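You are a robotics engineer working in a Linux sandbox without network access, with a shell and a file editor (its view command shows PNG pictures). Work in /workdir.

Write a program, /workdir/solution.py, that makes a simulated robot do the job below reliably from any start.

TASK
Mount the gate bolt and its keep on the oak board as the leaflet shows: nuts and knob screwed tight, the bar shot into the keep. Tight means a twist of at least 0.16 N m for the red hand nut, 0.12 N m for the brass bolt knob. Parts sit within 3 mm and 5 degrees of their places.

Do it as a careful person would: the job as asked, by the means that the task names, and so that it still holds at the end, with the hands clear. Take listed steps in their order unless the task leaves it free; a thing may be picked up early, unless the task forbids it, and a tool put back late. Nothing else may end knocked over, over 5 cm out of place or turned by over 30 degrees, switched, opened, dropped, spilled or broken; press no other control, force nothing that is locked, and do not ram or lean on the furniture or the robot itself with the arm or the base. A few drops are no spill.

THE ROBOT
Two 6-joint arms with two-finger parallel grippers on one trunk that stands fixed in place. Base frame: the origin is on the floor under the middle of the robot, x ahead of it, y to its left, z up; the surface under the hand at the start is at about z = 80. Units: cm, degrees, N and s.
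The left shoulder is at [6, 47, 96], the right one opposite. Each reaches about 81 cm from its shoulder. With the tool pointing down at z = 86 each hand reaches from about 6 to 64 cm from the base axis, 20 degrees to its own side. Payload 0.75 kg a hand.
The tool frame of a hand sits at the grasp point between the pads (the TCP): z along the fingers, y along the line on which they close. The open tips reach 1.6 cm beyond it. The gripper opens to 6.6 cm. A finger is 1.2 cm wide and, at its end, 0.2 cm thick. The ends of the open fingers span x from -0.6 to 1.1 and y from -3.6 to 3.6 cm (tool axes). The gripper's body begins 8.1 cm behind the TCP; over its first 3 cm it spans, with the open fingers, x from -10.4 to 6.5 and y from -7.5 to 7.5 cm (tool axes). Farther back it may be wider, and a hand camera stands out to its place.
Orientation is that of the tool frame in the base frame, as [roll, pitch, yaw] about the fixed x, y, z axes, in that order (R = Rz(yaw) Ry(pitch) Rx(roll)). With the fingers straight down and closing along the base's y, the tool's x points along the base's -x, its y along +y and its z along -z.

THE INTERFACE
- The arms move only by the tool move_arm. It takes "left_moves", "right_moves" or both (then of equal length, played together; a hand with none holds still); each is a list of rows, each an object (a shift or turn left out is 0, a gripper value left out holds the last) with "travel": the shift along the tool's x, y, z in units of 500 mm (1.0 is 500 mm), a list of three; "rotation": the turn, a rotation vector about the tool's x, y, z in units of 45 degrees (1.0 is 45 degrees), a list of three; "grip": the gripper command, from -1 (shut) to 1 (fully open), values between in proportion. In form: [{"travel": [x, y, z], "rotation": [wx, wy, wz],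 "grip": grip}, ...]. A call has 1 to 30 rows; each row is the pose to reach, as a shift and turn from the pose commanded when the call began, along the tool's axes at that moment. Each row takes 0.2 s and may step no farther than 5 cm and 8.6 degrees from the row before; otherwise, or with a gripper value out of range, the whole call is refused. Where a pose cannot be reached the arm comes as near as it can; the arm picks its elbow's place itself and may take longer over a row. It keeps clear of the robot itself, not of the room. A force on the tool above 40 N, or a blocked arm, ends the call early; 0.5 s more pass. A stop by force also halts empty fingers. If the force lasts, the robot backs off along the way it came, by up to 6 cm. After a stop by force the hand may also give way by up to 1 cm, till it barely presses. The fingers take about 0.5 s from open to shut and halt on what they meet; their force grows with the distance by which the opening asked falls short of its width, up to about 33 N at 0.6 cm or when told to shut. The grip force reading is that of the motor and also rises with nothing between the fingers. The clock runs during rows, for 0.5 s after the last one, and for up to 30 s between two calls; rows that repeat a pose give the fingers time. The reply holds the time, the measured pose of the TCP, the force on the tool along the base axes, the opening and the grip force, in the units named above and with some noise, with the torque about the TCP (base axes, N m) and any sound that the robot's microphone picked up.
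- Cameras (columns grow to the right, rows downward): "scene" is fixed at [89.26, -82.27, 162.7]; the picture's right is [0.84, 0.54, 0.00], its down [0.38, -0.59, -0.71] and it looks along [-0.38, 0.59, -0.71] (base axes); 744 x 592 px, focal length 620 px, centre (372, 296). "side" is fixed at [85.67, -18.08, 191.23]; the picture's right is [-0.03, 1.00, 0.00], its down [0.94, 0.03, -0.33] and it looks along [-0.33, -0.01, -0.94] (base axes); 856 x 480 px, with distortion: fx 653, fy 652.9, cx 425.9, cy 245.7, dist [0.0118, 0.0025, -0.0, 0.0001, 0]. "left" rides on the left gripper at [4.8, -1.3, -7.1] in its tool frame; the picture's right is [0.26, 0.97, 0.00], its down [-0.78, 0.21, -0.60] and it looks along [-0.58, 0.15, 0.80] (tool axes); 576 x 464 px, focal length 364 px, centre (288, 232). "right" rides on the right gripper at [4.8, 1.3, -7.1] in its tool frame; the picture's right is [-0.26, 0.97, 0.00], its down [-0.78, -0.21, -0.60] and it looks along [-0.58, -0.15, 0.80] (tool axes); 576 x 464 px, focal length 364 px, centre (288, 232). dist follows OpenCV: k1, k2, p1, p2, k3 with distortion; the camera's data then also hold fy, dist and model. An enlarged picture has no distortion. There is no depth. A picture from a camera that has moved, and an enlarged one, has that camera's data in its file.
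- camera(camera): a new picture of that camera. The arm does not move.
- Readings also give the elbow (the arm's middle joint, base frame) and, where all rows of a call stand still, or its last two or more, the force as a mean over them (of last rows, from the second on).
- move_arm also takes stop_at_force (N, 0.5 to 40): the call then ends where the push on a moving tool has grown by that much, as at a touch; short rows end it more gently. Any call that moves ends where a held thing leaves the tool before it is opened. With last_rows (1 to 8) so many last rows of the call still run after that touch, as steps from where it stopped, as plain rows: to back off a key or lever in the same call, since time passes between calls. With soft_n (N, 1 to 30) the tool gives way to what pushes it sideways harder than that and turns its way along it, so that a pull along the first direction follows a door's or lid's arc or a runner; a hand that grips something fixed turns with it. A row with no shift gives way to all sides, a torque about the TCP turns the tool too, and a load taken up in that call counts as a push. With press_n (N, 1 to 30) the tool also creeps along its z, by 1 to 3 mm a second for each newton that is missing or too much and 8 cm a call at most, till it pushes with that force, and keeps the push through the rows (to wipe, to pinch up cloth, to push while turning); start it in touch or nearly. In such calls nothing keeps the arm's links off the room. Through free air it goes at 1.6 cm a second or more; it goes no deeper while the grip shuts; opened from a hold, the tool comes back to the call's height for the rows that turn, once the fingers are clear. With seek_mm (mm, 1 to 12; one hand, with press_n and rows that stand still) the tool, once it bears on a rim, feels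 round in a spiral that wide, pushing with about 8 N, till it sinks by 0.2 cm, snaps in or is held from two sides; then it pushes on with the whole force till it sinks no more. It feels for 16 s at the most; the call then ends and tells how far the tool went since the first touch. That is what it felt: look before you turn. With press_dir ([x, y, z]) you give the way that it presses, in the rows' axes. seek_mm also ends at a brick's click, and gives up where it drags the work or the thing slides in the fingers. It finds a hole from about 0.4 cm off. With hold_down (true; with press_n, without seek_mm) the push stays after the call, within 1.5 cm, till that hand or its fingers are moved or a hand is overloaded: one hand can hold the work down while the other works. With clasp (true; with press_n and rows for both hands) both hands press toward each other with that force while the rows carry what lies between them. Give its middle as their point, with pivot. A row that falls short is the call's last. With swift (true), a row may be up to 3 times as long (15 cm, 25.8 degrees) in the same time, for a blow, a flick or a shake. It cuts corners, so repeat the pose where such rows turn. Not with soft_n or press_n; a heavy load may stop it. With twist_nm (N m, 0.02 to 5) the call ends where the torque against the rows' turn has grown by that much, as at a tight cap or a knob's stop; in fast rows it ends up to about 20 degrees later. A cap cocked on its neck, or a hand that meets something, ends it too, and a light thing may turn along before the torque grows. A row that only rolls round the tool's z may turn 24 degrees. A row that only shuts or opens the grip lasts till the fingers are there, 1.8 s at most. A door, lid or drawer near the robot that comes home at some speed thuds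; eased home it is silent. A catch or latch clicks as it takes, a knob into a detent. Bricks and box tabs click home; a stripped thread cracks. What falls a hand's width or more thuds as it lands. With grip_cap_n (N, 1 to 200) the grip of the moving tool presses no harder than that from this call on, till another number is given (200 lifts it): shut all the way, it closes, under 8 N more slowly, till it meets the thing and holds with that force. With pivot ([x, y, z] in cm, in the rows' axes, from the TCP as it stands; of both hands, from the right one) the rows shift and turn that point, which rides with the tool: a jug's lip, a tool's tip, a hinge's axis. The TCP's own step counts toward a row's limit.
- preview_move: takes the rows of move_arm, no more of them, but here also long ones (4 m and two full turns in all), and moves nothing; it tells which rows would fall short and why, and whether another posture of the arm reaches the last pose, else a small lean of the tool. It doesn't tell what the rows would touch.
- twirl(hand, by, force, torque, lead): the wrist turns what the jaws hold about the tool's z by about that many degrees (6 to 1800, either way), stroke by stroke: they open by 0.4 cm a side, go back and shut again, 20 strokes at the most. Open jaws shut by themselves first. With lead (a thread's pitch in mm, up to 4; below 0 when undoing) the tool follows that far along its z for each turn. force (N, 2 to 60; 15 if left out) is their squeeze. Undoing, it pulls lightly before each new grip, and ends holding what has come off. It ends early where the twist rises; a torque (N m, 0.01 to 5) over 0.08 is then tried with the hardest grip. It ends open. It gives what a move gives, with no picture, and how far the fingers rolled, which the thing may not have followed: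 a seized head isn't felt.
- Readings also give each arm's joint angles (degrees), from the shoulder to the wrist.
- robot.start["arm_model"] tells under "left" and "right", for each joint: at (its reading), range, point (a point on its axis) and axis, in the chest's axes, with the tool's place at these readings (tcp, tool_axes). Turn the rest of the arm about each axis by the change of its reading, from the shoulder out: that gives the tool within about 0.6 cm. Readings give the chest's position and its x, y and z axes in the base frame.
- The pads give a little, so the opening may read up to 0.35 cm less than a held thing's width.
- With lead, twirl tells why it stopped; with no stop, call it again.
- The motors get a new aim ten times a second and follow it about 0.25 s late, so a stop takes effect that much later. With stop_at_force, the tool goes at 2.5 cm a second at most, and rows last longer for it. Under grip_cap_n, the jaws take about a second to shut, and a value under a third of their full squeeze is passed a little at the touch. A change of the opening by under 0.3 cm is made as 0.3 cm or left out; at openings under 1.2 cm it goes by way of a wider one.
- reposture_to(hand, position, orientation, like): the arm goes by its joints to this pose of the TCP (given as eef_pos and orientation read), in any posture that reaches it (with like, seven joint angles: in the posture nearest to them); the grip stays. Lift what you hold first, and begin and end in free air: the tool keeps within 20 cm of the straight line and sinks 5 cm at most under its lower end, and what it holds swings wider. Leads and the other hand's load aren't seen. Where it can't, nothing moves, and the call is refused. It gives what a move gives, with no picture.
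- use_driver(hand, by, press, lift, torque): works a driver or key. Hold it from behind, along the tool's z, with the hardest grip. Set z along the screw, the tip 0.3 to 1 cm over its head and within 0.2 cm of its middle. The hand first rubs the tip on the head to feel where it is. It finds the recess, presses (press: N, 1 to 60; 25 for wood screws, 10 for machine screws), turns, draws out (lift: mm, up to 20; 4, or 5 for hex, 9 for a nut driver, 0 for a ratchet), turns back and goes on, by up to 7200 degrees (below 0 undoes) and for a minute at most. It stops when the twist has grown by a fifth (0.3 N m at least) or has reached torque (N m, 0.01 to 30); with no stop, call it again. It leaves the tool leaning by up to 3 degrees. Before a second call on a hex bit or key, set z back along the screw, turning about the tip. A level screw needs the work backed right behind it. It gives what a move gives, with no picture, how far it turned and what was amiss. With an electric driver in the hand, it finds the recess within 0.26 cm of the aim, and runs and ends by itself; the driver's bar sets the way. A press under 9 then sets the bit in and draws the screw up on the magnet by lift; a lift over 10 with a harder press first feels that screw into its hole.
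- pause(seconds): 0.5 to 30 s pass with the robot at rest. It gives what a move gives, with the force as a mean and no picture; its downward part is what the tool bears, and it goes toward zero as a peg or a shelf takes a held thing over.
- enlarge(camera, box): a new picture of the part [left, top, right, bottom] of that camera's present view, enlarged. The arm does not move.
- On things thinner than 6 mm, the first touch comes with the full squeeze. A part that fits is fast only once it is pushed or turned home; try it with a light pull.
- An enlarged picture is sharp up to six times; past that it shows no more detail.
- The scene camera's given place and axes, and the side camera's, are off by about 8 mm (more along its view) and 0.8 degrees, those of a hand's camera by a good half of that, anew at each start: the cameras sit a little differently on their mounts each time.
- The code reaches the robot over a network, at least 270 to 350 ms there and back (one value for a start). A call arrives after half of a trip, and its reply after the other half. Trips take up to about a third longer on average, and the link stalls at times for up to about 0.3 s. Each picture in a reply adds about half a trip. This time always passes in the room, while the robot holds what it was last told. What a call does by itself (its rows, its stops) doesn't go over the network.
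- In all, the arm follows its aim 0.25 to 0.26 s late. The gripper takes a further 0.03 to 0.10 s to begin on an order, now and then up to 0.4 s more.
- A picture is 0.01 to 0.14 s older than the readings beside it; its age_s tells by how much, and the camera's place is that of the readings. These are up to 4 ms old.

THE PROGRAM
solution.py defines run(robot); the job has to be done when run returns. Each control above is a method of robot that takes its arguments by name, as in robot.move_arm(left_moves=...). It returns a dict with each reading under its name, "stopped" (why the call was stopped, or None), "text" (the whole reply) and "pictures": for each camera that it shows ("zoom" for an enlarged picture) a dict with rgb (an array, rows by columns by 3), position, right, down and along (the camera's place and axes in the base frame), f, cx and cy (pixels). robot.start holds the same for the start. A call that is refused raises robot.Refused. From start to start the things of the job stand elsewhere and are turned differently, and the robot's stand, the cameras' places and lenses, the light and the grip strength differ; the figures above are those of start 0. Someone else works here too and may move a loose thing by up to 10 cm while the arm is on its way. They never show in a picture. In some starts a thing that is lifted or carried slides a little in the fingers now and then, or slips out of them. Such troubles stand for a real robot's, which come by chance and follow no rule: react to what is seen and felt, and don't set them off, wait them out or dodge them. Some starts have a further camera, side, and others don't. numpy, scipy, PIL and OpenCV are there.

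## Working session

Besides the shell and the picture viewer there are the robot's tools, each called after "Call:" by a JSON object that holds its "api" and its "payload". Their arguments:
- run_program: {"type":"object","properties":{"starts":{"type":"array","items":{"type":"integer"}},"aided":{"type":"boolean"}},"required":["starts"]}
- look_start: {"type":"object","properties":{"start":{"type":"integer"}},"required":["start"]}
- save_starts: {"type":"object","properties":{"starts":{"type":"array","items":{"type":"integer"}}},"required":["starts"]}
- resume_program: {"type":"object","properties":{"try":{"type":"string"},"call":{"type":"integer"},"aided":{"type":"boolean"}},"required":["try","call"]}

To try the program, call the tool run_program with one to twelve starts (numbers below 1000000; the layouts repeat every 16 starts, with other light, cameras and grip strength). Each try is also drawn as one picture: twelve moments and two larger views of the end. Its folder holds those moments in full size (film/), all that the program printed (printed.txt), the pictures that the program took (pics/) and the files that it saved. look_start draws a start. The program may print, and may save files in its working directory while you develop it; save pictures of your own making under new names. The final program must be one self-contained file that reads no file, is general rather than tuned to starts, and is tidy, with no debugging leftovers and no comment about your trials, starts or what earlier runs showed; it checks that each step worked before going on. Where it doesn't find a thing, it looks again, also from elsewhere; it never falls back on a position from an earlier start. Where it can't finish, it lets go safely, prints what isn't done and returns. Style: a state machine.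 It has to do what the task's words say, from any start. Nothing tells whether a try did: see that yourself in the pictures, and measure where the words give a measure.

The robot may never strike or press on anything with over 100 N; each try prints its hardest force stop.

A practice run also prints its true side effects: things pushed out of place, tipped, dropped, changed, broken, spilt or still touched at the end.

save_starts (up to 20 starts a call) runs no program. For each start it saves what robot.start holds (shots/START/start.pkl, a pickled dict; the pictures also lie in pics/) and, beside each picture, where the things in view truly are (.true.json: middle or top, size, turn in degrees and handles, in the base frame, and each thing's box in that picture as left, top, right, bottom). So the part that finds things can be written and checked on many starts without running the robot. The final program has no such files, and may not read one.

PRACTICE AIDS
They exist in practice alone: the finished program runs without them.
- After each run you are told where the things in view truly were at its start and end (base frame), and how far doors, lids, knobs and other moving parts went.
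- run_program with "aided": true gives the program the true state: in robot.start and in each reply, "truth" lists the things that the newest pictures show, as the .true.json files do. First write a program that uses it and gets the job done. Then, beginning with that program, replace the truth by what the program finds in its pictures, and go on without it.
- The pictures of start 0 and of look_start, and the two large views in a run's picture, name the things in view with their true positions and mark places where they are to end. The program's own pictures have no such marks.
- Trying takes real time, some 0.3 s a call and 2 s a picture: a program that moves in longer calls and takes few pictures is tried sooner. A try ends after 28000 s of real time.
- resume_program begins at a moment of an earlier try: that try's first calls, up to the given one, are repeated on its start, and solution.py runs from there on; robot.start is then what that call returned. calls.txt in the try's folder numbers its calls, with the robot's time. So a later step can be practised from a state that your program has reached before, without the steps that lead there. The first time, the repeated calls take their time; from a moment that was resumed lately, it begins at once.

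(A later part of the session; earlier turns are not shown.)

```bash
cd /workdir && cat dev/src/80_job.py
```

```text
# ---------------------------------------------------------------- the job

class State(Enum):
    CALIBRATE = auto()
    SURVEY = auto()
    PLAN = auto()
    PICK = auto()
    RELAY = auto()
    HAND_OVER = auto()
    SEAT = auto()
    CHECK = auto()
    SCREW = auto()
    TIGHTEN = auto()
    INSERT = auto()
    SHOOT = auto()
    INSPECT = auto()
    SLIDE = auto()
    RECOVER = auto()
    GIVE_UP = auto()
    DONE = auto()


def around(xy, radius, heights):
    return np.array([[xy[0] + x, xy[1] + y, z] for x in (-radius, radius) for y in (-radius, radius) for z in heights])


class Job:
    """Each state is a method of the same name that returns the next state."""

    SETBACKS = 7  # allowed for each step
    RUNNING_GRIP = 22.0

    def __init__(self, robot):
        self.bench = Bench()
        self.hands = Hands(robot, self.bench)
        self.state, self.todo, self.step = State.CALIBRATE, list(STEPS), STEPS[0]
        self.arm = self.choice = None
        self.surveys = self.setbacks = self.plans = self.strokes = self.inspections = 0

    def advance(self):
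        try:
            self.state = getattr(self, self.state.name.lower())()
        except Setback as setback:
            print(f"{self.step.name}, {self.state.name.lower()}: {setback}")
            self.setbacks += 1
            self.state = State.RECOVER if self.setbacks <= self.SETBACKS else State.GIVE_UP

    def planner(self, step=None):
        return Planner(self.bench, self.hands.arms, step or self.step)

    def finish_step(self):
        print(f"{self.step.name}: done")
        self.todo.remove(self.step)
        self.setbacks = self.plans = self.strokes = 0
        return State.PLAN

    def marks(self):
        """Points on the oak board that show where the present part has to go."""
        kind, place = self.step.kind, self.step.place
        if kind is BAR:
            guide = around((REAR_GUIDE + 0.5, 0), 1.0, (SHEET, GUIDE_TOP))
            return np.vstack([guide, around((REAR_GUIDE + 1, 0), 3, [0])])
        if kind is KNOB:
            return around(self.bench.mounted["bar"].T[:2, 3], 0.6, [BAR_Z + 0.65])
        studs = {PLATE: STUDS[:2], KEEP: [STUDS[2], (KEEP_X, 2)], NUT: [place[:2, 3]]}[kind]
        return np.vstack([around(xy, 0.35, (SHEET, STUD_TOP)) for xy in studs])

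    def calibrate(self):
        return self.survey(calibrate=True)

    def survey(self, calibrate=False):
        calibrate = calibrate or any(arm.mount is arm.given_mount for arm in self.hands.arms)
        self.surveys += 1
        views, matches = self.hands.look_round(self.surveys - 1, calibrate)
        if matches < 40:
            raise Setback("too little of the table is seen to check the arms against")
        missed = self.bench.survey(views, [step.kind for step in self.todo if step.name not in self.bench.mounted])
        if OAK in missed:
            raise Setback("the oak board is not found")
        return State.PLAN

    def plan(self):
        if not self.todo:
            return State.INSPECT
        self.step, self.plans = self.todo[0], self.plans + 1
        if self.plans > 12:
            self.plans = 0
            raise Setback("no headway")
        if self.step.name in self.bench.mounted:
            return State.SHOOT if self.step.kind is BAR else State.SCREW
        things = [thing for thing in self.bench.loose if thing.kind is self.step.kind]
        self.choice = self.planner().fetch(things)
        if not self.choice:
            raise Setback(f"the {self.step.kind.name} is {'out of reach' if things else 'not found'}")
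        self.arm = self.choice.arm
        return State.PICK

    def pick(self):
        arm, pick, thing, kind = self.arm, self.choice, self.choice.thing, self.step.kind
        self.hands.park(self.hands.other(arm))
        self.hands.travel(arm, thing.T @ pick.T @ shift(0, 0, -HOVER))
        view, planned = arm.look(thing.corners, 2.5), thing.T @ pick.T
        ground = shift(*thing.middle[:2], max(TABLE, thing.corners[:, 2].min() - 0.4))
        T, share = identify(kind, [thing.T] + [ground @ rest for rest in kind.rests if kind is NUT], [view])
        if share < 0.85 * kind.sure:
            self.bench.refuted.append(thing)
            raise Setback(f"the {kind.name} is not where it was")
        thing.T = self.bench.rested(kind, alike(kind, T, thing.T), view)
        if kind is BAR and hole_depth(thing.T, [view]) < UNSEEN:
            thing.T = hole_up(thing.T, [view])
        change = difference(thing.T @ pick.T @ shift(PAD), planned @ shift(PAD))
        if np.linalg.norm(change[:3]) > 1.2 or np.linalg.norm(change[3:]) > 7:
            return State.PLAN
        arm.jaws(pick.grip.opening)
        self.hands.grasp(arm, thing, pick, view, lying=True)
        self.bench.loose.remove(thing)
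        arm.slide_to(shift(0, 0, HOVER / 2) @ arm.T, 0.8)
        self.hands.sight_held(arm)
        if pick.spot is not None:
            return State.RELAY
        return State.HAND_OVER if pick.grip.use == GIVE else State.INSERT if kind is BAR else State.SEAT

    def relay(self):
        self.hands.set_down(self.arm, self.choice.spot)
        return State.PLAN

    def offer(self, giver, taker):
        """Holds the part out to the other hand, which looks at it; returns it, the way to take it and the picture."""
        kind = self.step.kind
        _, meeting = self.planner().meeting(giver, inv(giver.held.T), giver.grip.opening)
        if not meeting:
            raise Setback("the hands cannot meet")
        place, take = meeting
        self.hands.park(taker)
        self.hands.travel(giver, place @ inv(giver.held.T))
        self.hands.sight_held(giver)
        thing = Thing(kind, giver.load)
        self.hands.travel(taker, thing.T @ take.T @ shift(0, 0, -HOVER))
        view = taker.look(thing.corners, 2.0)
        T, share = examine(kind, thing.T, [view])
        if share < 0.7 * kind.sure:
            raise Setback(f"the {kind.name} is not seen in the other hand")
        thing.T = alike(kind, T, thing.T)
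        return thing, take, view

    def hand_over(self):
        giver, taker, kind = self.arm, self.hands.other(self.arm), self.step.kind
        faces = [giver.held.T @ turn(roll * X) for roll in ((0, 180, 90, -90) if kind is BAR else (0,))]
        for giver.held.T in [T for T in faces if kind is not BAR or T[2, 2] > -0.5]:
            thing, take, view = self.offer(giver, taker)
            if kind is not BAR or hole_depth(thing.T, [view]) >= UNSEEN:
                break
        else:
            raise Setback("the bar's hole is not seen")
        taker.jaws(take.grip.opening)
        self.hands.grasp(taker, thing, take, view, lying=False)
        self.hands.let_go(giver, 1.8, HOVER)
        self.hands.park(giver)
        self.hands.sight_held(taker)
        self.arm = taker
        return State.INSERT if kind is BAR else State.SEAT

    def place_of(self, step):
        """Where a part belongs on the oak board, as the parts under it really lie."""
        return shift(*self.bench.mounted["bar"].T[:2, 3], step.place[2, 3]) if step.kind is KNOB else step.place

    def arc(self, arm, grip=None):
        first, last = self.planner().arc(arm, grip or SCREWING[self.step.kind])
        if first - last < 30:
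            raise Setback("there is no room to turn the hand")
        return first, last

    def first_stroke(self, arm):
        """The spin at which the held part meets its place, and by how much it is then screwed."""
        G = inv(arm.held.T)
        if not self.step.thread:
            return self.planner().mounting(arm, G, arm.grip.opening)[1], 0
        if angle(G[:3, 2], -Z) > 22:
            raise Setback(f"the {self.step.kind.name} has tipped in the fingers")
        first, last = self.arc(arm, replace(arm.grip, T=G))
        stroke = min(first - last - 8, 360 if angle(G[:3, 2], -Z) < 4 else 110)
        return turn((first + last + stroke) / 2 * Z), stroke

    def seat(self):
        arm, step, bench, hands = self.arm, self.step, self.bench, self.hands
        depth = step.entry - step.thread if step.thread else 0.5
        for aside in (0 * X, 0 * X, 0.15 * X, -0.15 * X, 0.15 * Y, -0.15 * Y):
            spin, stroke = self.first_stroke(arm)
            T = bench.oak.T @ self.place_of(step) @ spin @ inv(arm.held.T)
            hands.travel(arm, hands.vantage(arm, T, apply(bench.oak.T, self.marks())))
            views = hands.sight_oak(arm, self.marks())
            if step.kind is KNOB:
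                bench.refit("bar", views, (0.3, 0.05, 0.01, 0.01, 0.01, 0.2), CLOSE_SPANS[1:])
            hands.sight_marks(views, self.marks())
            arm.slide_to(bench.oak.T @ self.place_of(step) @ shift(0, 0, step.entry + 0.8) @ spin @ inv(arm.held.T))
            hands.sight_held(arm)
            hands.sight_marks(hands.glance(arm, self.marks()), self.marks())
            goal = bench.oak.T @ self.place_of(step) @ shift(aside) @ spin
            past = hands.lower(arm, goal, step.entry, depth)
            if self.start_thread(goal, past - depth, stroke) if stroke else past > 0.2 and hands.is_down(arm, goal):
                break
            arm.slide_to(shift(0, 0, goal[2, 3] + step.entry + 1 - arm.load[2, 3]) @ arm.T, 0.5, learn=False)
        else:
            raise Setback(f"the {step.kind.name} does not go on")
        if step.thread:
            bench.mounted[step.name] = Thing(step.kind, self.place_of(step) @ shift(0, 0, step.thread - PITCH))
            arm.held = None
            if angle(arm.T[:3, 2], -Z) > 4:
                hands.let_go(arm)
            return State.SCREW
        if step.kind is PLATE:
            self.make_room(arm)
        hands.let_go(arm, 1.0)
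        return State.CHECK

    def start_thread(self, goal, deeper, stroke):
        """Turns the held part if it stands where its thread begins, or that much deeper; true if the thread took."""
        arm, T = self.arm, self.arm.load
        if not -0.3 < deeper < 0.4 or np.linalg.norm((T - goal)[:2, 3]) > 0.4 or angle(T[:3, 2], Z) > 9:
            return False
        self.hands.wind(arm, pose(swing(T[:3, 2], Z) @ T[:3, :3], T[:3, 3]), stroke, 2.5)
        return self.hands.is_fast(arm, self.marks())

    def check(self):
        """Looks whether the plate or the keep lies flat on its studs."""
        step, bench = self.step, self.bench
        part = bench.mounted[step.name] = Thing(step.kind, step.place)
        try:
            views = self.hands.sight_oak(self.arm, part.corners, step.name)
            self.hands.sight_marks(views, self.marks(), step.name)
            share = bench.refit(step.name, views, (0.3, 0.3, 0.5, 3, 3, 2), CLOSE_SPANS)
        finally:
            del bench.mounted[step.name]
        off = difference(part.T, step.place)
        if share < 0.8 * step.kind.sure or np.linalg.norm(off[:3]) > 0.45 or np.linalg.norm(off[3:]) > 5:
            raise Setback(f"the {step.kind.name} does not lie in its place")
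        bench.mounted[step.name] = Thing(step.kind, step.place)
        return self.finish_step()

    def make_room(self, arm):
        """Draws the oak board a little away from the leaflet if a hand could hardly turn the keep's nut there."""
        oak, was = self.bench.oak, self.bench.oak.T
        for distance in (0, 1.5, 2.0, 2.5):
            oak.T = was @ shift(-distance, 0, 0)
            first, last = self.planner(STEPS[4]).arc(self.hands.arms[0], SCREWING[NUT])
            if first - last >= 150:
                break
        if distance:
            arm.slide_to(shift(oak.T[:3, 3] - was[:3, 3]) @ arm.T, 0.3, learn=False)

    def regrip(self, spin, force):
        """Takes hold of the part that is being screwed, at that spin of the hand; returns the part's pose."""
        arm, step, bench, hands, grip = self.arm, self.step, self.bench, self.hands, SCREWING[self.step.kind]
        part = bench.mounted[step.name]

        def place():
            return bench.oak.T @ shift(part.T[:3, 3]) @ turn(spin * Z)

        far = np.linalg.norm(arm.miss(place() @ grip.T, PAD)[:3]) > 1.5
        arm.held = None
        arm.jaws(grip.opening)
        arm.realign()
        if far:
            hands.travel(arm, place() @ grip.T @ shift(0, 0, -3))
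        else:
            arm.roll(arm.joints_for(place() @ grip.T)[5] - arm.q[5])
        views = hands.sight_oak(arm, part.corners, step.name)
        if bench.refit(step.name, views, (0.1, 0.1, 0.3, 0.5, 0.5, 0.01), CLOSE_SPANS[1:]) < 0.8 * step.kind.sure:
            del bench.mounted[step.name]
            raise Setback(f"the {step.kind.name} is not on its thread")
        if step.kind is KNOB:
            bench.mounted["bar"].T = shift(part.T[0, 3], 0, BAR_Z)
        hands.close_in(arm, place() @ grip.T, grip, force)
        return place()

    def screw(self):
        step = self.step
        if self.arm.opening:
            arcs = [(self.planner().arc(arm, SCREWING[step.kind]), arm) for arm in self.hands.arms]
            self.arm = max(arcs, key=lambda found: found[0][0] - found[0][1] + 60 * (found[1] is self.arm))[1]
            self.hands.park(self.hands.other(self.arm))
        first, last = self.arc(self.arm)
        T = self.regrip(first, self.RUNNING_GRIP)
        self.strokes += (first - last) / 360
        if self.strokes > step.thread / PITCH + 5:
            self.strokes = 0
            raise Setback(f"the {step.kind.name} does not get tight")
        tight = self.hands.wind(self.arm, T, first - last - 5, 1.5)
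        part = self.bench.mounted[step.name]
        part.T = shift(0, 0, 0 if tight else -PITCH * (first - last) / 360) @ part.T
        return State.TIGHTEN if tight else State.SCREW

    def tighten(self):
        step, arm = self.step, self.arm
        first, last = self.arc(arm)
        T, turned = self.regrip(first, 200), 0
        while arm.twist < step.torque:
            turned += 2.5 if arm.twist > 0.06 else 5
            if turned > min(45, first - last):
                return State.SCREW
            arm.follow([arm.joints_for(T @ shift(0, 0, -0.1) @ turn(-turned * Z) @ SCREWING[step.kind].T)], False, 4.0)
        height = self.bench.mounted[step.name].T[2, 3] - step.place[2, 3]
        self.hands.let_go(arm)
        if height > 0.3:
            raise Setback(f"the {step.kind.name} is tight but stands {height:.1f} cm too high")
        self.bench.mounted[step.name].T = self.place_of(step)
        return self.finish_step()

    def channel(self, x):
        """The bar's pose in the guides with its middle at x on the oak board. Once through the rear guide its
        nose is kept down on the plate, where it cannot miss the next one's height."""
        through = ramp(x, GATES[0] + 2, GATES[1] - 2)
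        nose = self.bench.on_oak("bolt plate").T @ shift(x + 8.5 - PLATE_X, 0, BAR_Z + 0.08 * (1 - through))
        return nose @ turn(0.8 * through * Y) @ shift(-8.5, 0, 0)

    def bar_x(self, arm):
        return (inv(self.bench.oak.T) @ arm.load)[0, 3]

    def feed(self, arm, gate):
        """Takes the held bar's nose into a guide; if it pushes the board along instead, it is aimed otherwise."""
        nose = apply(arm.held.T, 8.5 * X)
        first = gate == GATES[0]
        aims = [shift(aside) for aside in (0 * Y, 0 * Y, 0.25 * Z, 0.25 * Y, -0.25 * Y, -0.25 * Z)] if first else [
            turn(tilt) for tilt in (0 * Y, 0.8 * Y, 0.5 * Y + 1.6 * Z, 0.5 * Y - 1.6 * Z)]
        for aim in aims:
            arm.slide_to(self.channel(gate - 0.6) @ aim @ inv(arm.held.T), 0.5, learn=first)
            self.hands.watch_bar(arm)
            T, along = self.channel(gate - 0.3) @ aim @ inv(arm.held.T), self.bench.oak.T[:3, 0]
            arm.settle(T, nose, along, 0.06 if first else 0.12, 0.25)
            arm.slide_to(shift(1.4 * along) @ T, 0.2, learn=False)
            self.hands.watch_bar(arm)
            if self.bar_x(arm) > gate + 0.7:
                return
        arm.slide_to(self.channel(gate - 1.5) @ inv(arm.held.T), 0.5)
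        raise Setback("the bar does not go into the guide")

    def push(self, arm):
        """Slides the held bar on as far as the hand can go with it."""
        self.hands.align_scene(arm)
        end = self.planner().farthest(arm, inv(arm.held.T), arm.grip.width, self.bar_x(arm))
        for gate in GATES[GATES + 0.7 > self.bar_x(arm)]:
            if end < gate + 1.1:
                end = min(end, gate - 0.5)
                break
            self.feed(arm, gate)
        for x in np.linspace(self.bar_x(arm), end, 2 + int(max(0, end - self.bar_x(arm)) / 2.5))[1:]:
            arm.slide_to(self.channel(x) @ inv(arm.held.T), 0.4, learn=False)
            self.hands.watch_bar(arm)
            if self.bar_x(arm) < x - 1:
                break

    def insert(self):
        arm, bench, hands = self.arm, self.bench, self.hands
        arm.held.T = alike(BAR, arm.held.T, inv(arm.grip.T))
        T = self.channel(BAR_BALANCED - 1) @ inv(arm.held.T)
        hands.travel(arm, hands.vantage(arm, T, apply(bench.oak.T, self.marks()), (4.5, 6)))
        hands.sight_oak(arm, self.marks())
        arm.slide_to(shift(0, 0, 3.5) @ self.channel(BAR_START - 0.8) @ inv(arm.held.T))
        hands.sight_held(arm)
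        arm.slide_to(self.channel(BAR_START - 0.8) @ inv(arm.held.T), 0.8)
        hands.sight_held(arm)
        self.push(arm)
        if self.bar_x(arm) < BAR_BALANCED - 2:
            arm.slide_to(self.channel(BAR_START - 0.5) @ inv(arm.held.T), 0.5)
            raise Setback("the hand cannot take the bar far enough")
        bench.mounted["bar"] = Thing(BAR, shift(self.bar_x(arm), 0, BAR_Z))
        hands.let_go(arm)
        return State.SHOOT

    def refit_bar(self, views):
        """Measures where the bar lies in the guides; returns how far along the oak board its middle is."""
        bar, sigma = self.bench.mounted["bar"], (0.5, 0.1, 0.1, 0.1, 2, 1)
        if bar.T[0, 3] > GATES[1] + 0.7:
            bar.T, sigma = shift(bar.T[0, 3], 0, BAR_Z), (0.5, 0.05, 0.01, 0.01, 0.01, 0.3)
        if self.bench.refit("bar", views, sigma, (0.8,) + CLOSE_SPANS) < 0.8 * BAR.sure:
            del self.bench.mounted["bar"]
            raise Setback("the bar is not in the guides")
        return bar.T[0, 3]

    def sight_bar(self, arm):
        points = apply(self.bench.mounted["bar"].T, [[-8.5, 0, 0], [1, 0, 0]])
        return self.refit_bar(self.hands.sight_oak(arm, points, "bar"))

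    def shoot(self):
        bench, hands, bar = self.bench, self.hands, self.bench.mounted["bar"]
        self.strokes += 1
        if self.strokes > 7:
            self.strokes = 0
            raise Setback("the bar does not go home")
        x = bar.T[0, 3]
        pick = self.planner().pushing(BAR_ENDS, x) if x < BAR_X - 3.5 else None
        pick = pick or self.planner().pushing(BAR_NUDGES, x)
        if not pick:
            raise Setback("the bar's end is out of reach")
        arm, grip = pick.arm, pick.grip
        self.arm = arm
        hands.park(hands.other(arm))
        arm.jaws(arm.WIDEST)
        hands.travel(arm, bench.on_oak("bar").T @ grip.T @ shift(0, 0, -3.5))
        if self.sight_bar(arm) < BAR_X - 0.5:
            T = bench.on_oak("bar").T
            arm.jaws(grip.opening)
            if grip.width:
                hands.close_in(arm, T @ grip.T, grip)
                T = flat(T, bench.oak.T @ shift(0, 0, BAR_Z)) if bar.T[0, 3] > REAR_GUIDE else T
                arm.held, arm.grip = Thing(BAR, gripped(BAR, inv(arm.T) @ T)), grip
                self.push(arm)
                bar.T = shift(self.bar_x(arm), 0, BAR_Z)
                hands.let_go(arm)
            else:
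                P = placed(grip.T, hand_balls(0.0, arm.sign, FINE))
                slack = -8.5 - P[np.abs(P[:, 2]) < 0.55, 0].max()
                arm.slide_to(T @ shift(slack - 0.5, 0, 0) @ grip.T, 0.8)
                arm.settle(T @ shift(slack - 0.4, 0, 0) @ grip.T, PAD, T[:3, 0], 0.08)
                way = min(BAR_X + 0.1, max(bar.T[0, 3], GATES[2]) + 1.8) - bar.T[0, 3]
                arm.slide_to(T @ shift(slack + way, 0, 0) @ grip.T, 0.25)
                bar.T = shift((inv(bench.oak.T) @ arm.T @ inv(grip.T))[0, 3] - slack, 0, BAR_Z)
                arm.slide_to(shift(-0.5 * T[:3, 0]) @ arm.T)
                arm.jaws(arm.WIDEST)
                hands.back_off(arm, 3.5)
            self.sight_bar(arm)
        return self.finish_step() if bar.T[0, 3] > BAR_X - 0.55 else State.SHOOT

    def inspect(self):
        """Looks the finished work over, and goes back to what is not in its place."""
        arm, bench, hands = self.arm, self.bench, self.hands
        self.inspections += 1
        points = np.vstack([thing.corners for thing in bench.mounted.values()])
        T = bench.oak.T @ shift(0, 0, 6) @ turn(np.mean(self.arc(arm)) * Z) @ DOWN
        arm.jaws(arm.WIDEST)
        hands.travel(arm, hands.vantage(arm, T, apply(bench.oak.T, points), (3, 6)))
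        views = hands.sight_oak(arm, points, "bar")
        hands.sight_marks(views, points, "bar")
        for step in (step for step in STEPS if step.kind is not BAR):
            if bench.refit(step.name, views, (0.2, 0.1, 0.03, 0.3, 0.3, 0.5), CLOSE_SPANS) < 0.8 * step.kind.sure:
                print(f"{step.name}: not plainly seen in the last look")
        off = bench.mounted["knob"].T[0, 3] - BAR_X
        bench.mounted["bar"].T = shift(BAR_X + off, 0, BAR_Z)
        if abs(off) > 0.13 and self.inspections < 5:
            return State.SLIDE
        if abs(off) > 0.3:
            print(f"not done: the bar is {abs(off):.1f} cm from its place")
        for arm in hands.arms:
            hands.park(arm)
        return State.DONE

    def slide(self):
        """Moves the bar to its place by its knob."""
        arm, bench = self.arm, self.bench
        off = bench.mounted["bar"].T[0, 3] - BAR_X
        self.regrip(np.mean(self.arc(arm)), self.RUNNING_GRIP)
        goal = shift(-off * bench.oak.T[:3, 0]) @ arm.T
        arm.slide_to(goal, 0.2, learn=False)
        arm.settle(goal, PAD, within=0.06)
        for name in ("bar", "knob"):
            bench.mounted[name].T = shift(-off, 0, 0) @ bench.mounted[name].T
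        self.hands.let_go(arm)
        return State.INSPECT

    def free_hands(self):
        """Gets both hands clear of the work, and sets down what they hold."""
        for arm in self.hands.arms:
            holding = arm.held and self.step.name not in self.bench.mounted and arm.width > 0.5
            if not holding:
                self.hands.let_go(arm, 1.0 * (arm.opening < 0.1), 4.0 * (arm.T[2, 3] < TABLE + 20))
        for arm in self.hands.arms:
            if arm.held:
                self.hands.park(self.hands.other(arm))
                arm.slide_to(shift(0, 0, 2) @ arm.T)
                thing, grip = Thing(arm.held.kind, arm.load), replace(arm.grip, T=inv(arm.held.T))
                if thing.kind is KNOB and thing.T[2, 2] > 0.8:  # it cannot stand on its tip
                    thing.T = shift(arm.T[:3, 3]) @ DOWN @ turn(-40 * Y) @ arm.held.T
                pick = self.planner().relay(thing, [Pick(arm, thing, np.eye(4), grip)], self.hands.room(arm), False)[1]
                self.hands.set_down(arm, pick.spot if pick else self.choice.thing.T)

    def recover(self):
        self.free_hands()
        self.todo = [step for step in STEPS if step in self.todo or step.name not in self.bench.mounted]
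        return State.SURVEY

    def give_up(self):
        try:
            self.free_hands()
            for arm in self.hands.arms:
                self.hands.park(arm)
        except Setback as setback:
            print(f"could not clear the hands: {setback}")
        print("not done:", ", ".join(step.name for step in self.todo))
        return State.DONE


def run(robot):
    job = Job(robot)
    while job.state is not State.DONE:
        job.advance()
```

```bash
cd /workdir && cat dev/src/70_hands.py
```

```text
# ---------------------------------------------------------------- handling

# Where each hand looks from: x, y to its own side, z, yaw to its own side, lean.
OUTLOOKS = [(17, 24, 112, 0, 0), (18, 4, 111, -10, 0), (31, 2, 107, -20, 0), (30, 12, 107, 55, 0), (40, 8, 105, 0, 12),
            (42, 22, 110, 0, 8), (30, 18, 111, 0, 0), (40, 35, 110, 0, 8), (26, 36, 112, 20, 0)]
CLOSE_SPANS = 0.5, 0.35, 0.25, 0.16, 0.1


class Hands:
    """Both arms at work over the bench."""

    def __init__(self, robot, bench):
        self.robot, self.bench, self.arms = robot, bench, [Arm(robot, side) for side in ("right", "left")]
        self.scene = View(robot.start["pictures"]["scene"])

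    def other(self, arm):
        return self.arms[1 - self.arms.index(arm)]

    def room(self, arm, but=None, clutter=()):
        other = self.other(arm)
        held = Thing(other.held.kind, other.load).boxes if other.held else []
        return Room([*self.bench.boxes(but), *held, *clutter], other.bulk(other.q, other.width))

    def travel(self, arm, T):
        """Swings the arm to a pose, rising on the way as far as it takes to clear all things."""
        arm.realign()
        room, t = self.room(arm, clutter=self.bench.clutter()), np.linspace(0, 1, 25)[:, None]
        line = arm.q + t * (arm.joints_for(T) - arm.q)
        hump = np.sin(np.pi / 2 * np.minimum(1, 4 * np.minimum(t, 1 - t))) * [0, -1, 0, 0, 1, 0]
        P = arm.held.corners if arm.held else PAD[None]
        load = np.vstack([np.c_[P.mean(0) + k * (P - P.mean(0)), np.zeros(len(P))] for k in (1, 0.6, 0.2)])
        way = t[:, 0] * (np.linalg.norm(T[:3, 3] - arm.T[:3, 3]) + np.ptp(line[:, 5]) / 8)
        routes = []
        for rise in (0, 3, 6, 10, 15, 22):
            route = np.clip(line + rise * hump, arm.chain.low + 0.5, arm.chain.high - 0.5)
            gaps = np.array([room.gaps(np.vstack([arm.bulk(q, arm.width), placed(arm.chain.forward(q), load)])).min()
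                             for q in route])
            needed = np.minimum(2.5, np.minimum(gaps[0] + 0.3 * way, gaps[-1] + 0.3 * way[::-1]) - 0.3)
            routes.append(((needed - gaps).max(), route))
            if routes[-1][0] <= 0:
                break
        path = arm.paced(min(routes, key=lambda r: r[0])[1], 2.4 if arm.held else 3.2)
        arm.follow(path + path[-1:])

    def park(self, arm):
        T = pointing_down((15, 30 * arm.sign, 113))
        if np.linalg.norm(arm.miss(T)) > 8:
            self.travel(arm, T)

    def look_round(self, variation, calibrate=False):
        """Pictures of the whole bench from both hands; each variation looks from other places."""
        views, k = [], variation % 4
        for arm in self.arms:
            self.park(arm)
        for arm in self.arms:
            if arm.opening < arm.WIDEST:
                arm.jaws(arm.WIDEST)
            for i, (x, y, z, yaw, lean) in enumerate(OUTLOOKS[:9 if arm.sign > 0 or variation else 7]):
                y, z, yaw = y + (0, 3, 1, 5)[k], z - (0, 1, 4, 2)[k], yaw + (0, 20, -20, 40)[k]
                self.travel(arm, pose(rot(-lean * Y), (x, y * arm.sign, z)) @ pointing_down((0, 0, 0), yaw * arm.sign))
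                if calibrate and i >= 2 and arm.mount is arm.given_mount:
                    measure_mount(arm)
                views.append(arm.look())
            self.park(arm)
        for view in views:
            view.arm.mask_fingers(view)
        return views, min(measure_joints(self.arms, views))

    def cover_load(self, arm, view):
        for part in arm.held.boxes if arm.held else []:
            signs = ROD_CORNERS if arm.held.kind in ROUND else BOX_CORNERS
            view.cover(corners([part], view.T @ inv(arm.mount), signs), 0.008 * view.f)
        return view

    def vantage(self, arm, T, points, heights=(3, 5)):
        """A pose near T from which the camera sees these points past the fingers and what they hold."""
        room, lens, options = self.room(arm), arm.lens, []
        across = unit(T[:3, 1] * [1, 1, 0])
        for x, y, z in itertools.product((0, -2.5, 2.5, 5), (0, -4, 4, -7, 7), heights):
            A = shift(x * np.cross(across, -Z) + y * across + z * Z) @ T
            lens.T, lens.width = A @ arm.mount, arm.width
            arm.mask_fingers(lens)
            hidden = 1 - self.cover_load(arm, lens).shows(points).mean()
            options.append((10 * hidden + 0.3 * np.linalg.norm([x, y, z]), A))
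        return cheapest([cost for cost, _ in options], lambda i: (
            options[i][0] + 0.3 * strain(arm, options[i][1], arm.width, room, 0.0), options[i][1]))[1]

    def glance(self, arm, points):
        """The hand's whole view, and an enlarged one of these points on the oak board."""
        return [self.cover_load(arm, view) for view in (arm.look(), arm.look(apply(self.bench.oak.T, points), 1.5))]

    def sight_oak(self, arm, points, but=None):
        """Measures the oak board's pose, most exactly near these points on it; returns the pictures.
        Its height and its level are changed only as far as the pictures plainly show them."""
        oak, views = self.bench.oak, self.glance(arm, points)
        sights, frame = [(self.bench.assembly(but), view) for view in views], shift(np.mean(points, 0))
        level = pose(swing(oak.T[:3, 2], Z) @ oak.T[:3, :3], apply(oak.T, frame[:3, 3])) @ inv(frame)
        firm, loose = (1, 1, 0.01, 0.06, 0.06, 3), (1, 1, 0.3, 0.6, 0.6, 3)
        fits = [fit(sights, oak.T, sigma, spans, level, frame)
                for sigma in (firm, loose) for spans in (CLOSE_SPANS, (1.2, 0.8) + CLOSE_SPANS)]
        T, share = surest(fits[:2] + [(T, share - 0.04) for T, share in fits[2:]])
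        if share < 0.5:
            starts = [oak.T @ frame @ shift(x, y, 0) @ turn(yaw * Z) @ inv(frame)
                      for x, y in ((0, 0), (1.2, 0), (-1.2, 0), (0, 1.2), (0, -1.2)) for yaw in (0, -9, 9)]
            T, share = surest([(T, share)] + [fit(sights, start, loose, (1.2, 0.8) + CLOSE_SPANS, frame=frame)
                                              for start in starts])
        if share < 0.4:
            raise Setback("the oak board is not where it was")
        oak.T = T
        return views

    def sight_marks(self, views, marks, but=None):
        """Shifts the oak board's pose a little, until it is where the pictures show it: as a whole, and then
        what lies close to these marks."""
        oak, sigma, frame = self.bench.oak, (0.12, 0.12, 0.01, 0.01, 0.01, 0.8), shift(np.mean(marks, 0))
        for near in (None, marks):
            sights = [(self.bench.assembly(but, near), view) for view in views]
            T, share = fit(sights, oak.T, sigma, CLOSE_SPANS[1:] + (0.07,), frame=frame)
            if share > 0.4:
                oak.T = T

    def sight_held(self, arm):
        """Measures how the part sits in the fingers."""
        held = arm.held
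        if abs(arm.width - arm.grip.width + 0.12) > 0.33:
            raise Setback(f"the {arm.side} hand has no proper hold on the {held.kind.name}")
        view = arm.look(apply(arm.T, held.corners))
        view.T, frame = arm.mount, inv(held.T) @ shift(PAD)
        shape = held.kind.detailed if arm.grip.use == MOUNT else held.kind.shape
        sigma, last = (0.4, 0.08, 0.3, 4 if arm.grip.width > 5 else 1.5, 6, 1.5), held.T
        if held.kind is BAR:  # its shiny faces show too little of their depth and their roll
            sigma, last = (0.3, 0.015, 0.03, 0.05, 0.7, 0.3), gripped(BAR, held.T)
        if held.kind in ROUND:
            sigma, last = (0.4, 0.08, 0.3, 0.6, 6, 0.6), gripped(held.kind, held.T)

        def from_slip(x=0, z=0, tilt=0):
            T, share = fit([(shape, view)], shift(PAD + [x, 0, z]) @ turn(tilt * Y) @ shift(-PAD) @ last, sigma,
                           CLOSE_SPANS, frame=frame)
            if held.kind is KNOB:  # seen end on, its bare outline would fit too easily
                share = 0.5 + (share - 0.5) * min(1, edge_points(shape, T, view)[4].sum() / 80)
            return T, share - 0.01 * bool(tilt) - 0.06 * bool(x or z)

        T, share = surest(from_slip(tilt=tilt) for tilt in (range(-24, 25, 6) if held.kind is KNOB else [0]))
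        if share < max(0.6, held.kind.sure):
            T, share = surest([(T, share)] + [from_slip(*slip) for slip in
                                              itertools.product((-0.6, 0, 0.6), (0, 0.5), (-28, -14, 0, 14, 28))])
        if share < 0.7 * held.kind.sure:
            raise Setback(f"the {held.kind.name} is not seen in the {arm.side} hand")
        held.T = T
        return view

    def overview(self, arm, shifts):
        """A picture from the fixed camera, and the oak board's pose in it, sought at these shifts from the known."""
        oak, half = self.bench.oak, self.scene.size / 8
        middle = np.clip(self.scene.project(apply(oak.T, -5 * X)), half, self.scene.size - half)
        box = [int(round(v)) for v in np.r_[middle - half, middle + half]]
        view = View(self.robot.enlarge(camera="scene", box=box)["pictures"]["zoom"])
        view.T = self.scene.T
        arm.mask_fingers(view, own=False)
        sights, sigma = [(self.bench.assembly("bar"), view)], (1, 1, 0.01, 0.01, 0.01, 2)
        T, share = surest(fit(sights, oak.T @ shift(*xy, 0), sigma, (1.2, 0.8) + CLOSE_SPANS[:4]) for xy in shifts)
        if share < 0.4:
            raise Setback("the fixed camera does not show the oak board")
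        return view, flat(T, oak.T)

    def align_scene(self, arm):
        """Sets the fixed camera's pose so that it sees the oak board where the arm knows it to be."""
        _, T = self.overview(arm, itertools.product((0, -1.7, 1.7), repeat=2))
        self.scene.T = self.bench.oak.T @ inv(T) @ self.scene.T

    def watch_bar(self, arm):
        """Sets the oak board's pose by the bar in the hand, as the fixed camera shows the two.
        The bar's ends are mostly hidden, so along its length the arm's readings count."""
        oak, sigma = self.bench.oak, (0.01, 0.3, 0.01, 0.01, 0.01, 0.5)
        view, seen = self.overview(arm, ((0, 0), (1.2, 0)))
        oak.T = seen
        T, share = surest(self.bench.fit_part("bar", BAR, arm.load @ shift(aside * Y), [view], sigma, CLOSE_SPANS[1:])
                          for aside in (0, -0.4, 0.4))
        if share > 0.45:
            D = inv(arm.load) @ flat(T, arm.load)
            oak.T = flat(arm.load @ inv(pose(D[:3, :3], D[1, 3] * Y)) @ inv(arm.load) @ seen, seen)
        if (inv(oak.T) @ arm.load)[0, 3] > GATES[0] + 0.9:  # the guide holds the two in line
            oak.T = oak.T @ shift(0, -apply(inv(arm.load) @ oak.T, [REAR_GUIDE + 1, 0, BAR_Z])[1], 0)
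        self.scene.T = oak.T @ inv(seen) @ self.scene.T

    def close_in(self, arm, T, grip, force=200):
        """Brings the open fingers the last short way to the pose T and shuts them."""
        near = T @ shift(0, 0, -0.8)
        if np.linalg.norm(arm.miss(T, PAD)[:3]) > 1.2:
            arm.slide_to(near, 0.8)
            arm.settle(near, PAD, T[:3, 2], 0.08, 0.4)
        arm.slide_to(T, 0.4, learn=False)
        if np.linalg.norm(arm.miss(T, PAD)[:3]) > 0.12:
            arm.trim(T, PAD, T[:3, 2], 0.05)
        if np.linalg.norm(arm.miss(T, PAD)[:3]) > 0.4:
            arm.settle(T, PAD, T[:3, 2], 0.2)
        arm.jaws(0, force)
        if abs(arm.width - grip.width + 0.12) > 0.33:
            raise Setback(f"the {arm.side} hand closed to {arm.width:.1f} cm, not on {grip.width:.1f} cm")

    def grasp(self, arm, thing, pick, view, lying):
        """Takes a part of which a first picture has been taken from behind the grip."""
        kind = thing.kind
        arm.slide_to(thing.T @ pick.T @ shift(0, 0, -2.5))
        views = [view, arm.look(thing.corners)]
        T, share = fit([(kind.shape, v) for v in views], thing.T, 0.5 * np.array(kind.sigma), CLOSE_SPANS)
        if share < 0.75 * kind.sure:
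            raise Setback(f"the {kind.name} is not where it was")
        thing.T = self.bench.rested(kind, alike(kind, T, thing.T), view) if lying else alike(kind, T, thing.T)
        target = thing.T @ pick.T
        self.close_in(arm, target, pick.grip)
        arm.held, arm.grip = Thing(kind, gripped(kind, inv(arm.T) @ thing.T)), pick.grip

    def let_go(self, arm, gap=1.4, back=4.0):
        arm.held = None
        arm.jaws(arm.width + gap)
        self.back_off(arm, back)

    def back_off(self, arm, back):
        """Draws the hand back along the fingers, as far as the arm reaches."""
        for share in (1, 0.6, 0.3):
            T = arm.T @ shift(0, 0, -back * share)
            if arm.chain.solve(T, 1.0) is not None:
                return arm.slide_to(T)

    def set_down(self, arm, spot):
        """Puts the held part down loose, feeling for the ground."""
        self.travel(arm, shift(0, 0, 3) @ spot @ inv(arm.held.T))
        with contextlib.suppress(Setback):
            self.sight_held(arm)
        T = spot @ inv(arm.held.T)
        arm.slide_to(shift(0, 0, 0.6) @ T)
        for depth in (0.25, 0.55):
            arm.slide_to(shift(0, 0, -depth) @ T, 0.3, learn=False)
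            if arm.miss(shift(0, 0, -depth) @ T, PAD)[2] < -0.2:
                break
        self.bench.loose.append(Thing(arm.held.kind, levelled(arm.held.kind, arm.load)))
        self.let_go(arm)

    def lower(self, arm, goal, entry, depth):
        """Lowers the held part over its goal till it is that deep past the entry; returns how far past the entry
        it is then seen. If it bears on the rim, it feels round in a spiral."""
        def at(height, aside=0j):
            return shift(aside.real, aside.imag, height) @ goal @ inv(arm.held.T)

        def sunk():
            self.sight_held(arm)
            return entry + goal[2, 3] - arm.load[2, 3]

        arm.slide_to(at(entry + 0.35), 0.8)
        arm.settle(at(entry + 0.25), arm.held.T[:3, 3], within=0.04, slack=0.12)
        arm.slide_to(at(entry - depth), 0.2, learn=False)
        arm.follow([arm.joints_for(at(entry - depth))] * 3, False, press=2.0)
        past = sunk()
        if past > 0.4 * depth or past < -0.4 or angle(arm.load[:3, 2], Z) > (8 if arm.held.kind in ROUND else 12):
            return past
        turns = np.linspace(0, 3, 27)
        spiral = min(0.28, 1.5 * depth) * np.minimum(turns / 2.5, (3 - turns) / 0.5) * np.exp(2j * np.pi * turns)
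        heights = entry - past - np.interp(turns, (0, 2.5, 3), (0.05, 0.1, depth))
        arm.follow([arm.joints_for(at(*step)) for step in zip(heights, spiral)], False, press=1.5)
        return sunk()

    def sight_move(self, arm, marks, move, but=None):
        """How much of a move that the hand has just made the oak board has gone along with."""
        oak, frame = self.bench.oak.T, shift(np.mean(marks, 0))
        sights = [(self.bench.assembly(but), view) for view in self.glance(arm, marks)]
        sigma = np.r_[0.05 + 0.2 * np.abs(move @ oak[:3, :3]), 0.3, 0.3, 0.5]
        T, _ = surest([fit(sights, shift(part * move) @ oak, sigma, CLOSE_SPANS[2:], frame=frame)
                       for part in (0, 0.35, 0.7)])
        return ((T - oak) @ frame)[:3, 3]

    def is_fast(self, arm, marks):
        """Tries the held part with a light pull. The oak board may come up with it, so the pictures have to tell."""
        self.sight_marks(self.glance(arm, marks), marks)
        rest = arm.T
        arm.slide_to(shift(0, 0, 0.9) @ rest, 0.25, learn=False)
        rise = (arm.T - rest)[:3, 3]
        fast = (rise - self.sight_move(arm, marks, rise))[2] < 0.35
        if fast:
            arm.slide_to(rest, 0.3, learn=False)
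        return fast

    def is_down(self, arm, goal):
        """Presses the held part lightly onto its goal; true if it is seen to get there."""
        arm.slide_to(shift(0, 0, -0.15) @ goal @ inv(arm.held.T), 0.3, learn=False)
        self.sight_held(arm)
        return arm.load[2, 3] - goal[2, 3] < 0.6

    def wind(self, arm, T, degrees, press):
        """Turns a gripped part, now at T, clockwise by that much, pressing on it; true if it met its seat."""
        G, angles = inv(T) @ arm.T, np.linspace(2, degrees, int(degrees / 8) + 2)
        for leg in np.array_split(angles, len(angles) // 31 + 1):
            path = [arm.joints_for(T @ shift(0, 0, -0.05 - PITCH * a / 360) @ turn(-a * Z) @ G) for a in leg]
            if arm.follow(path, False, press, twist_nm=0.07) or arm.twist > 0.13:
                return True
        return False
```

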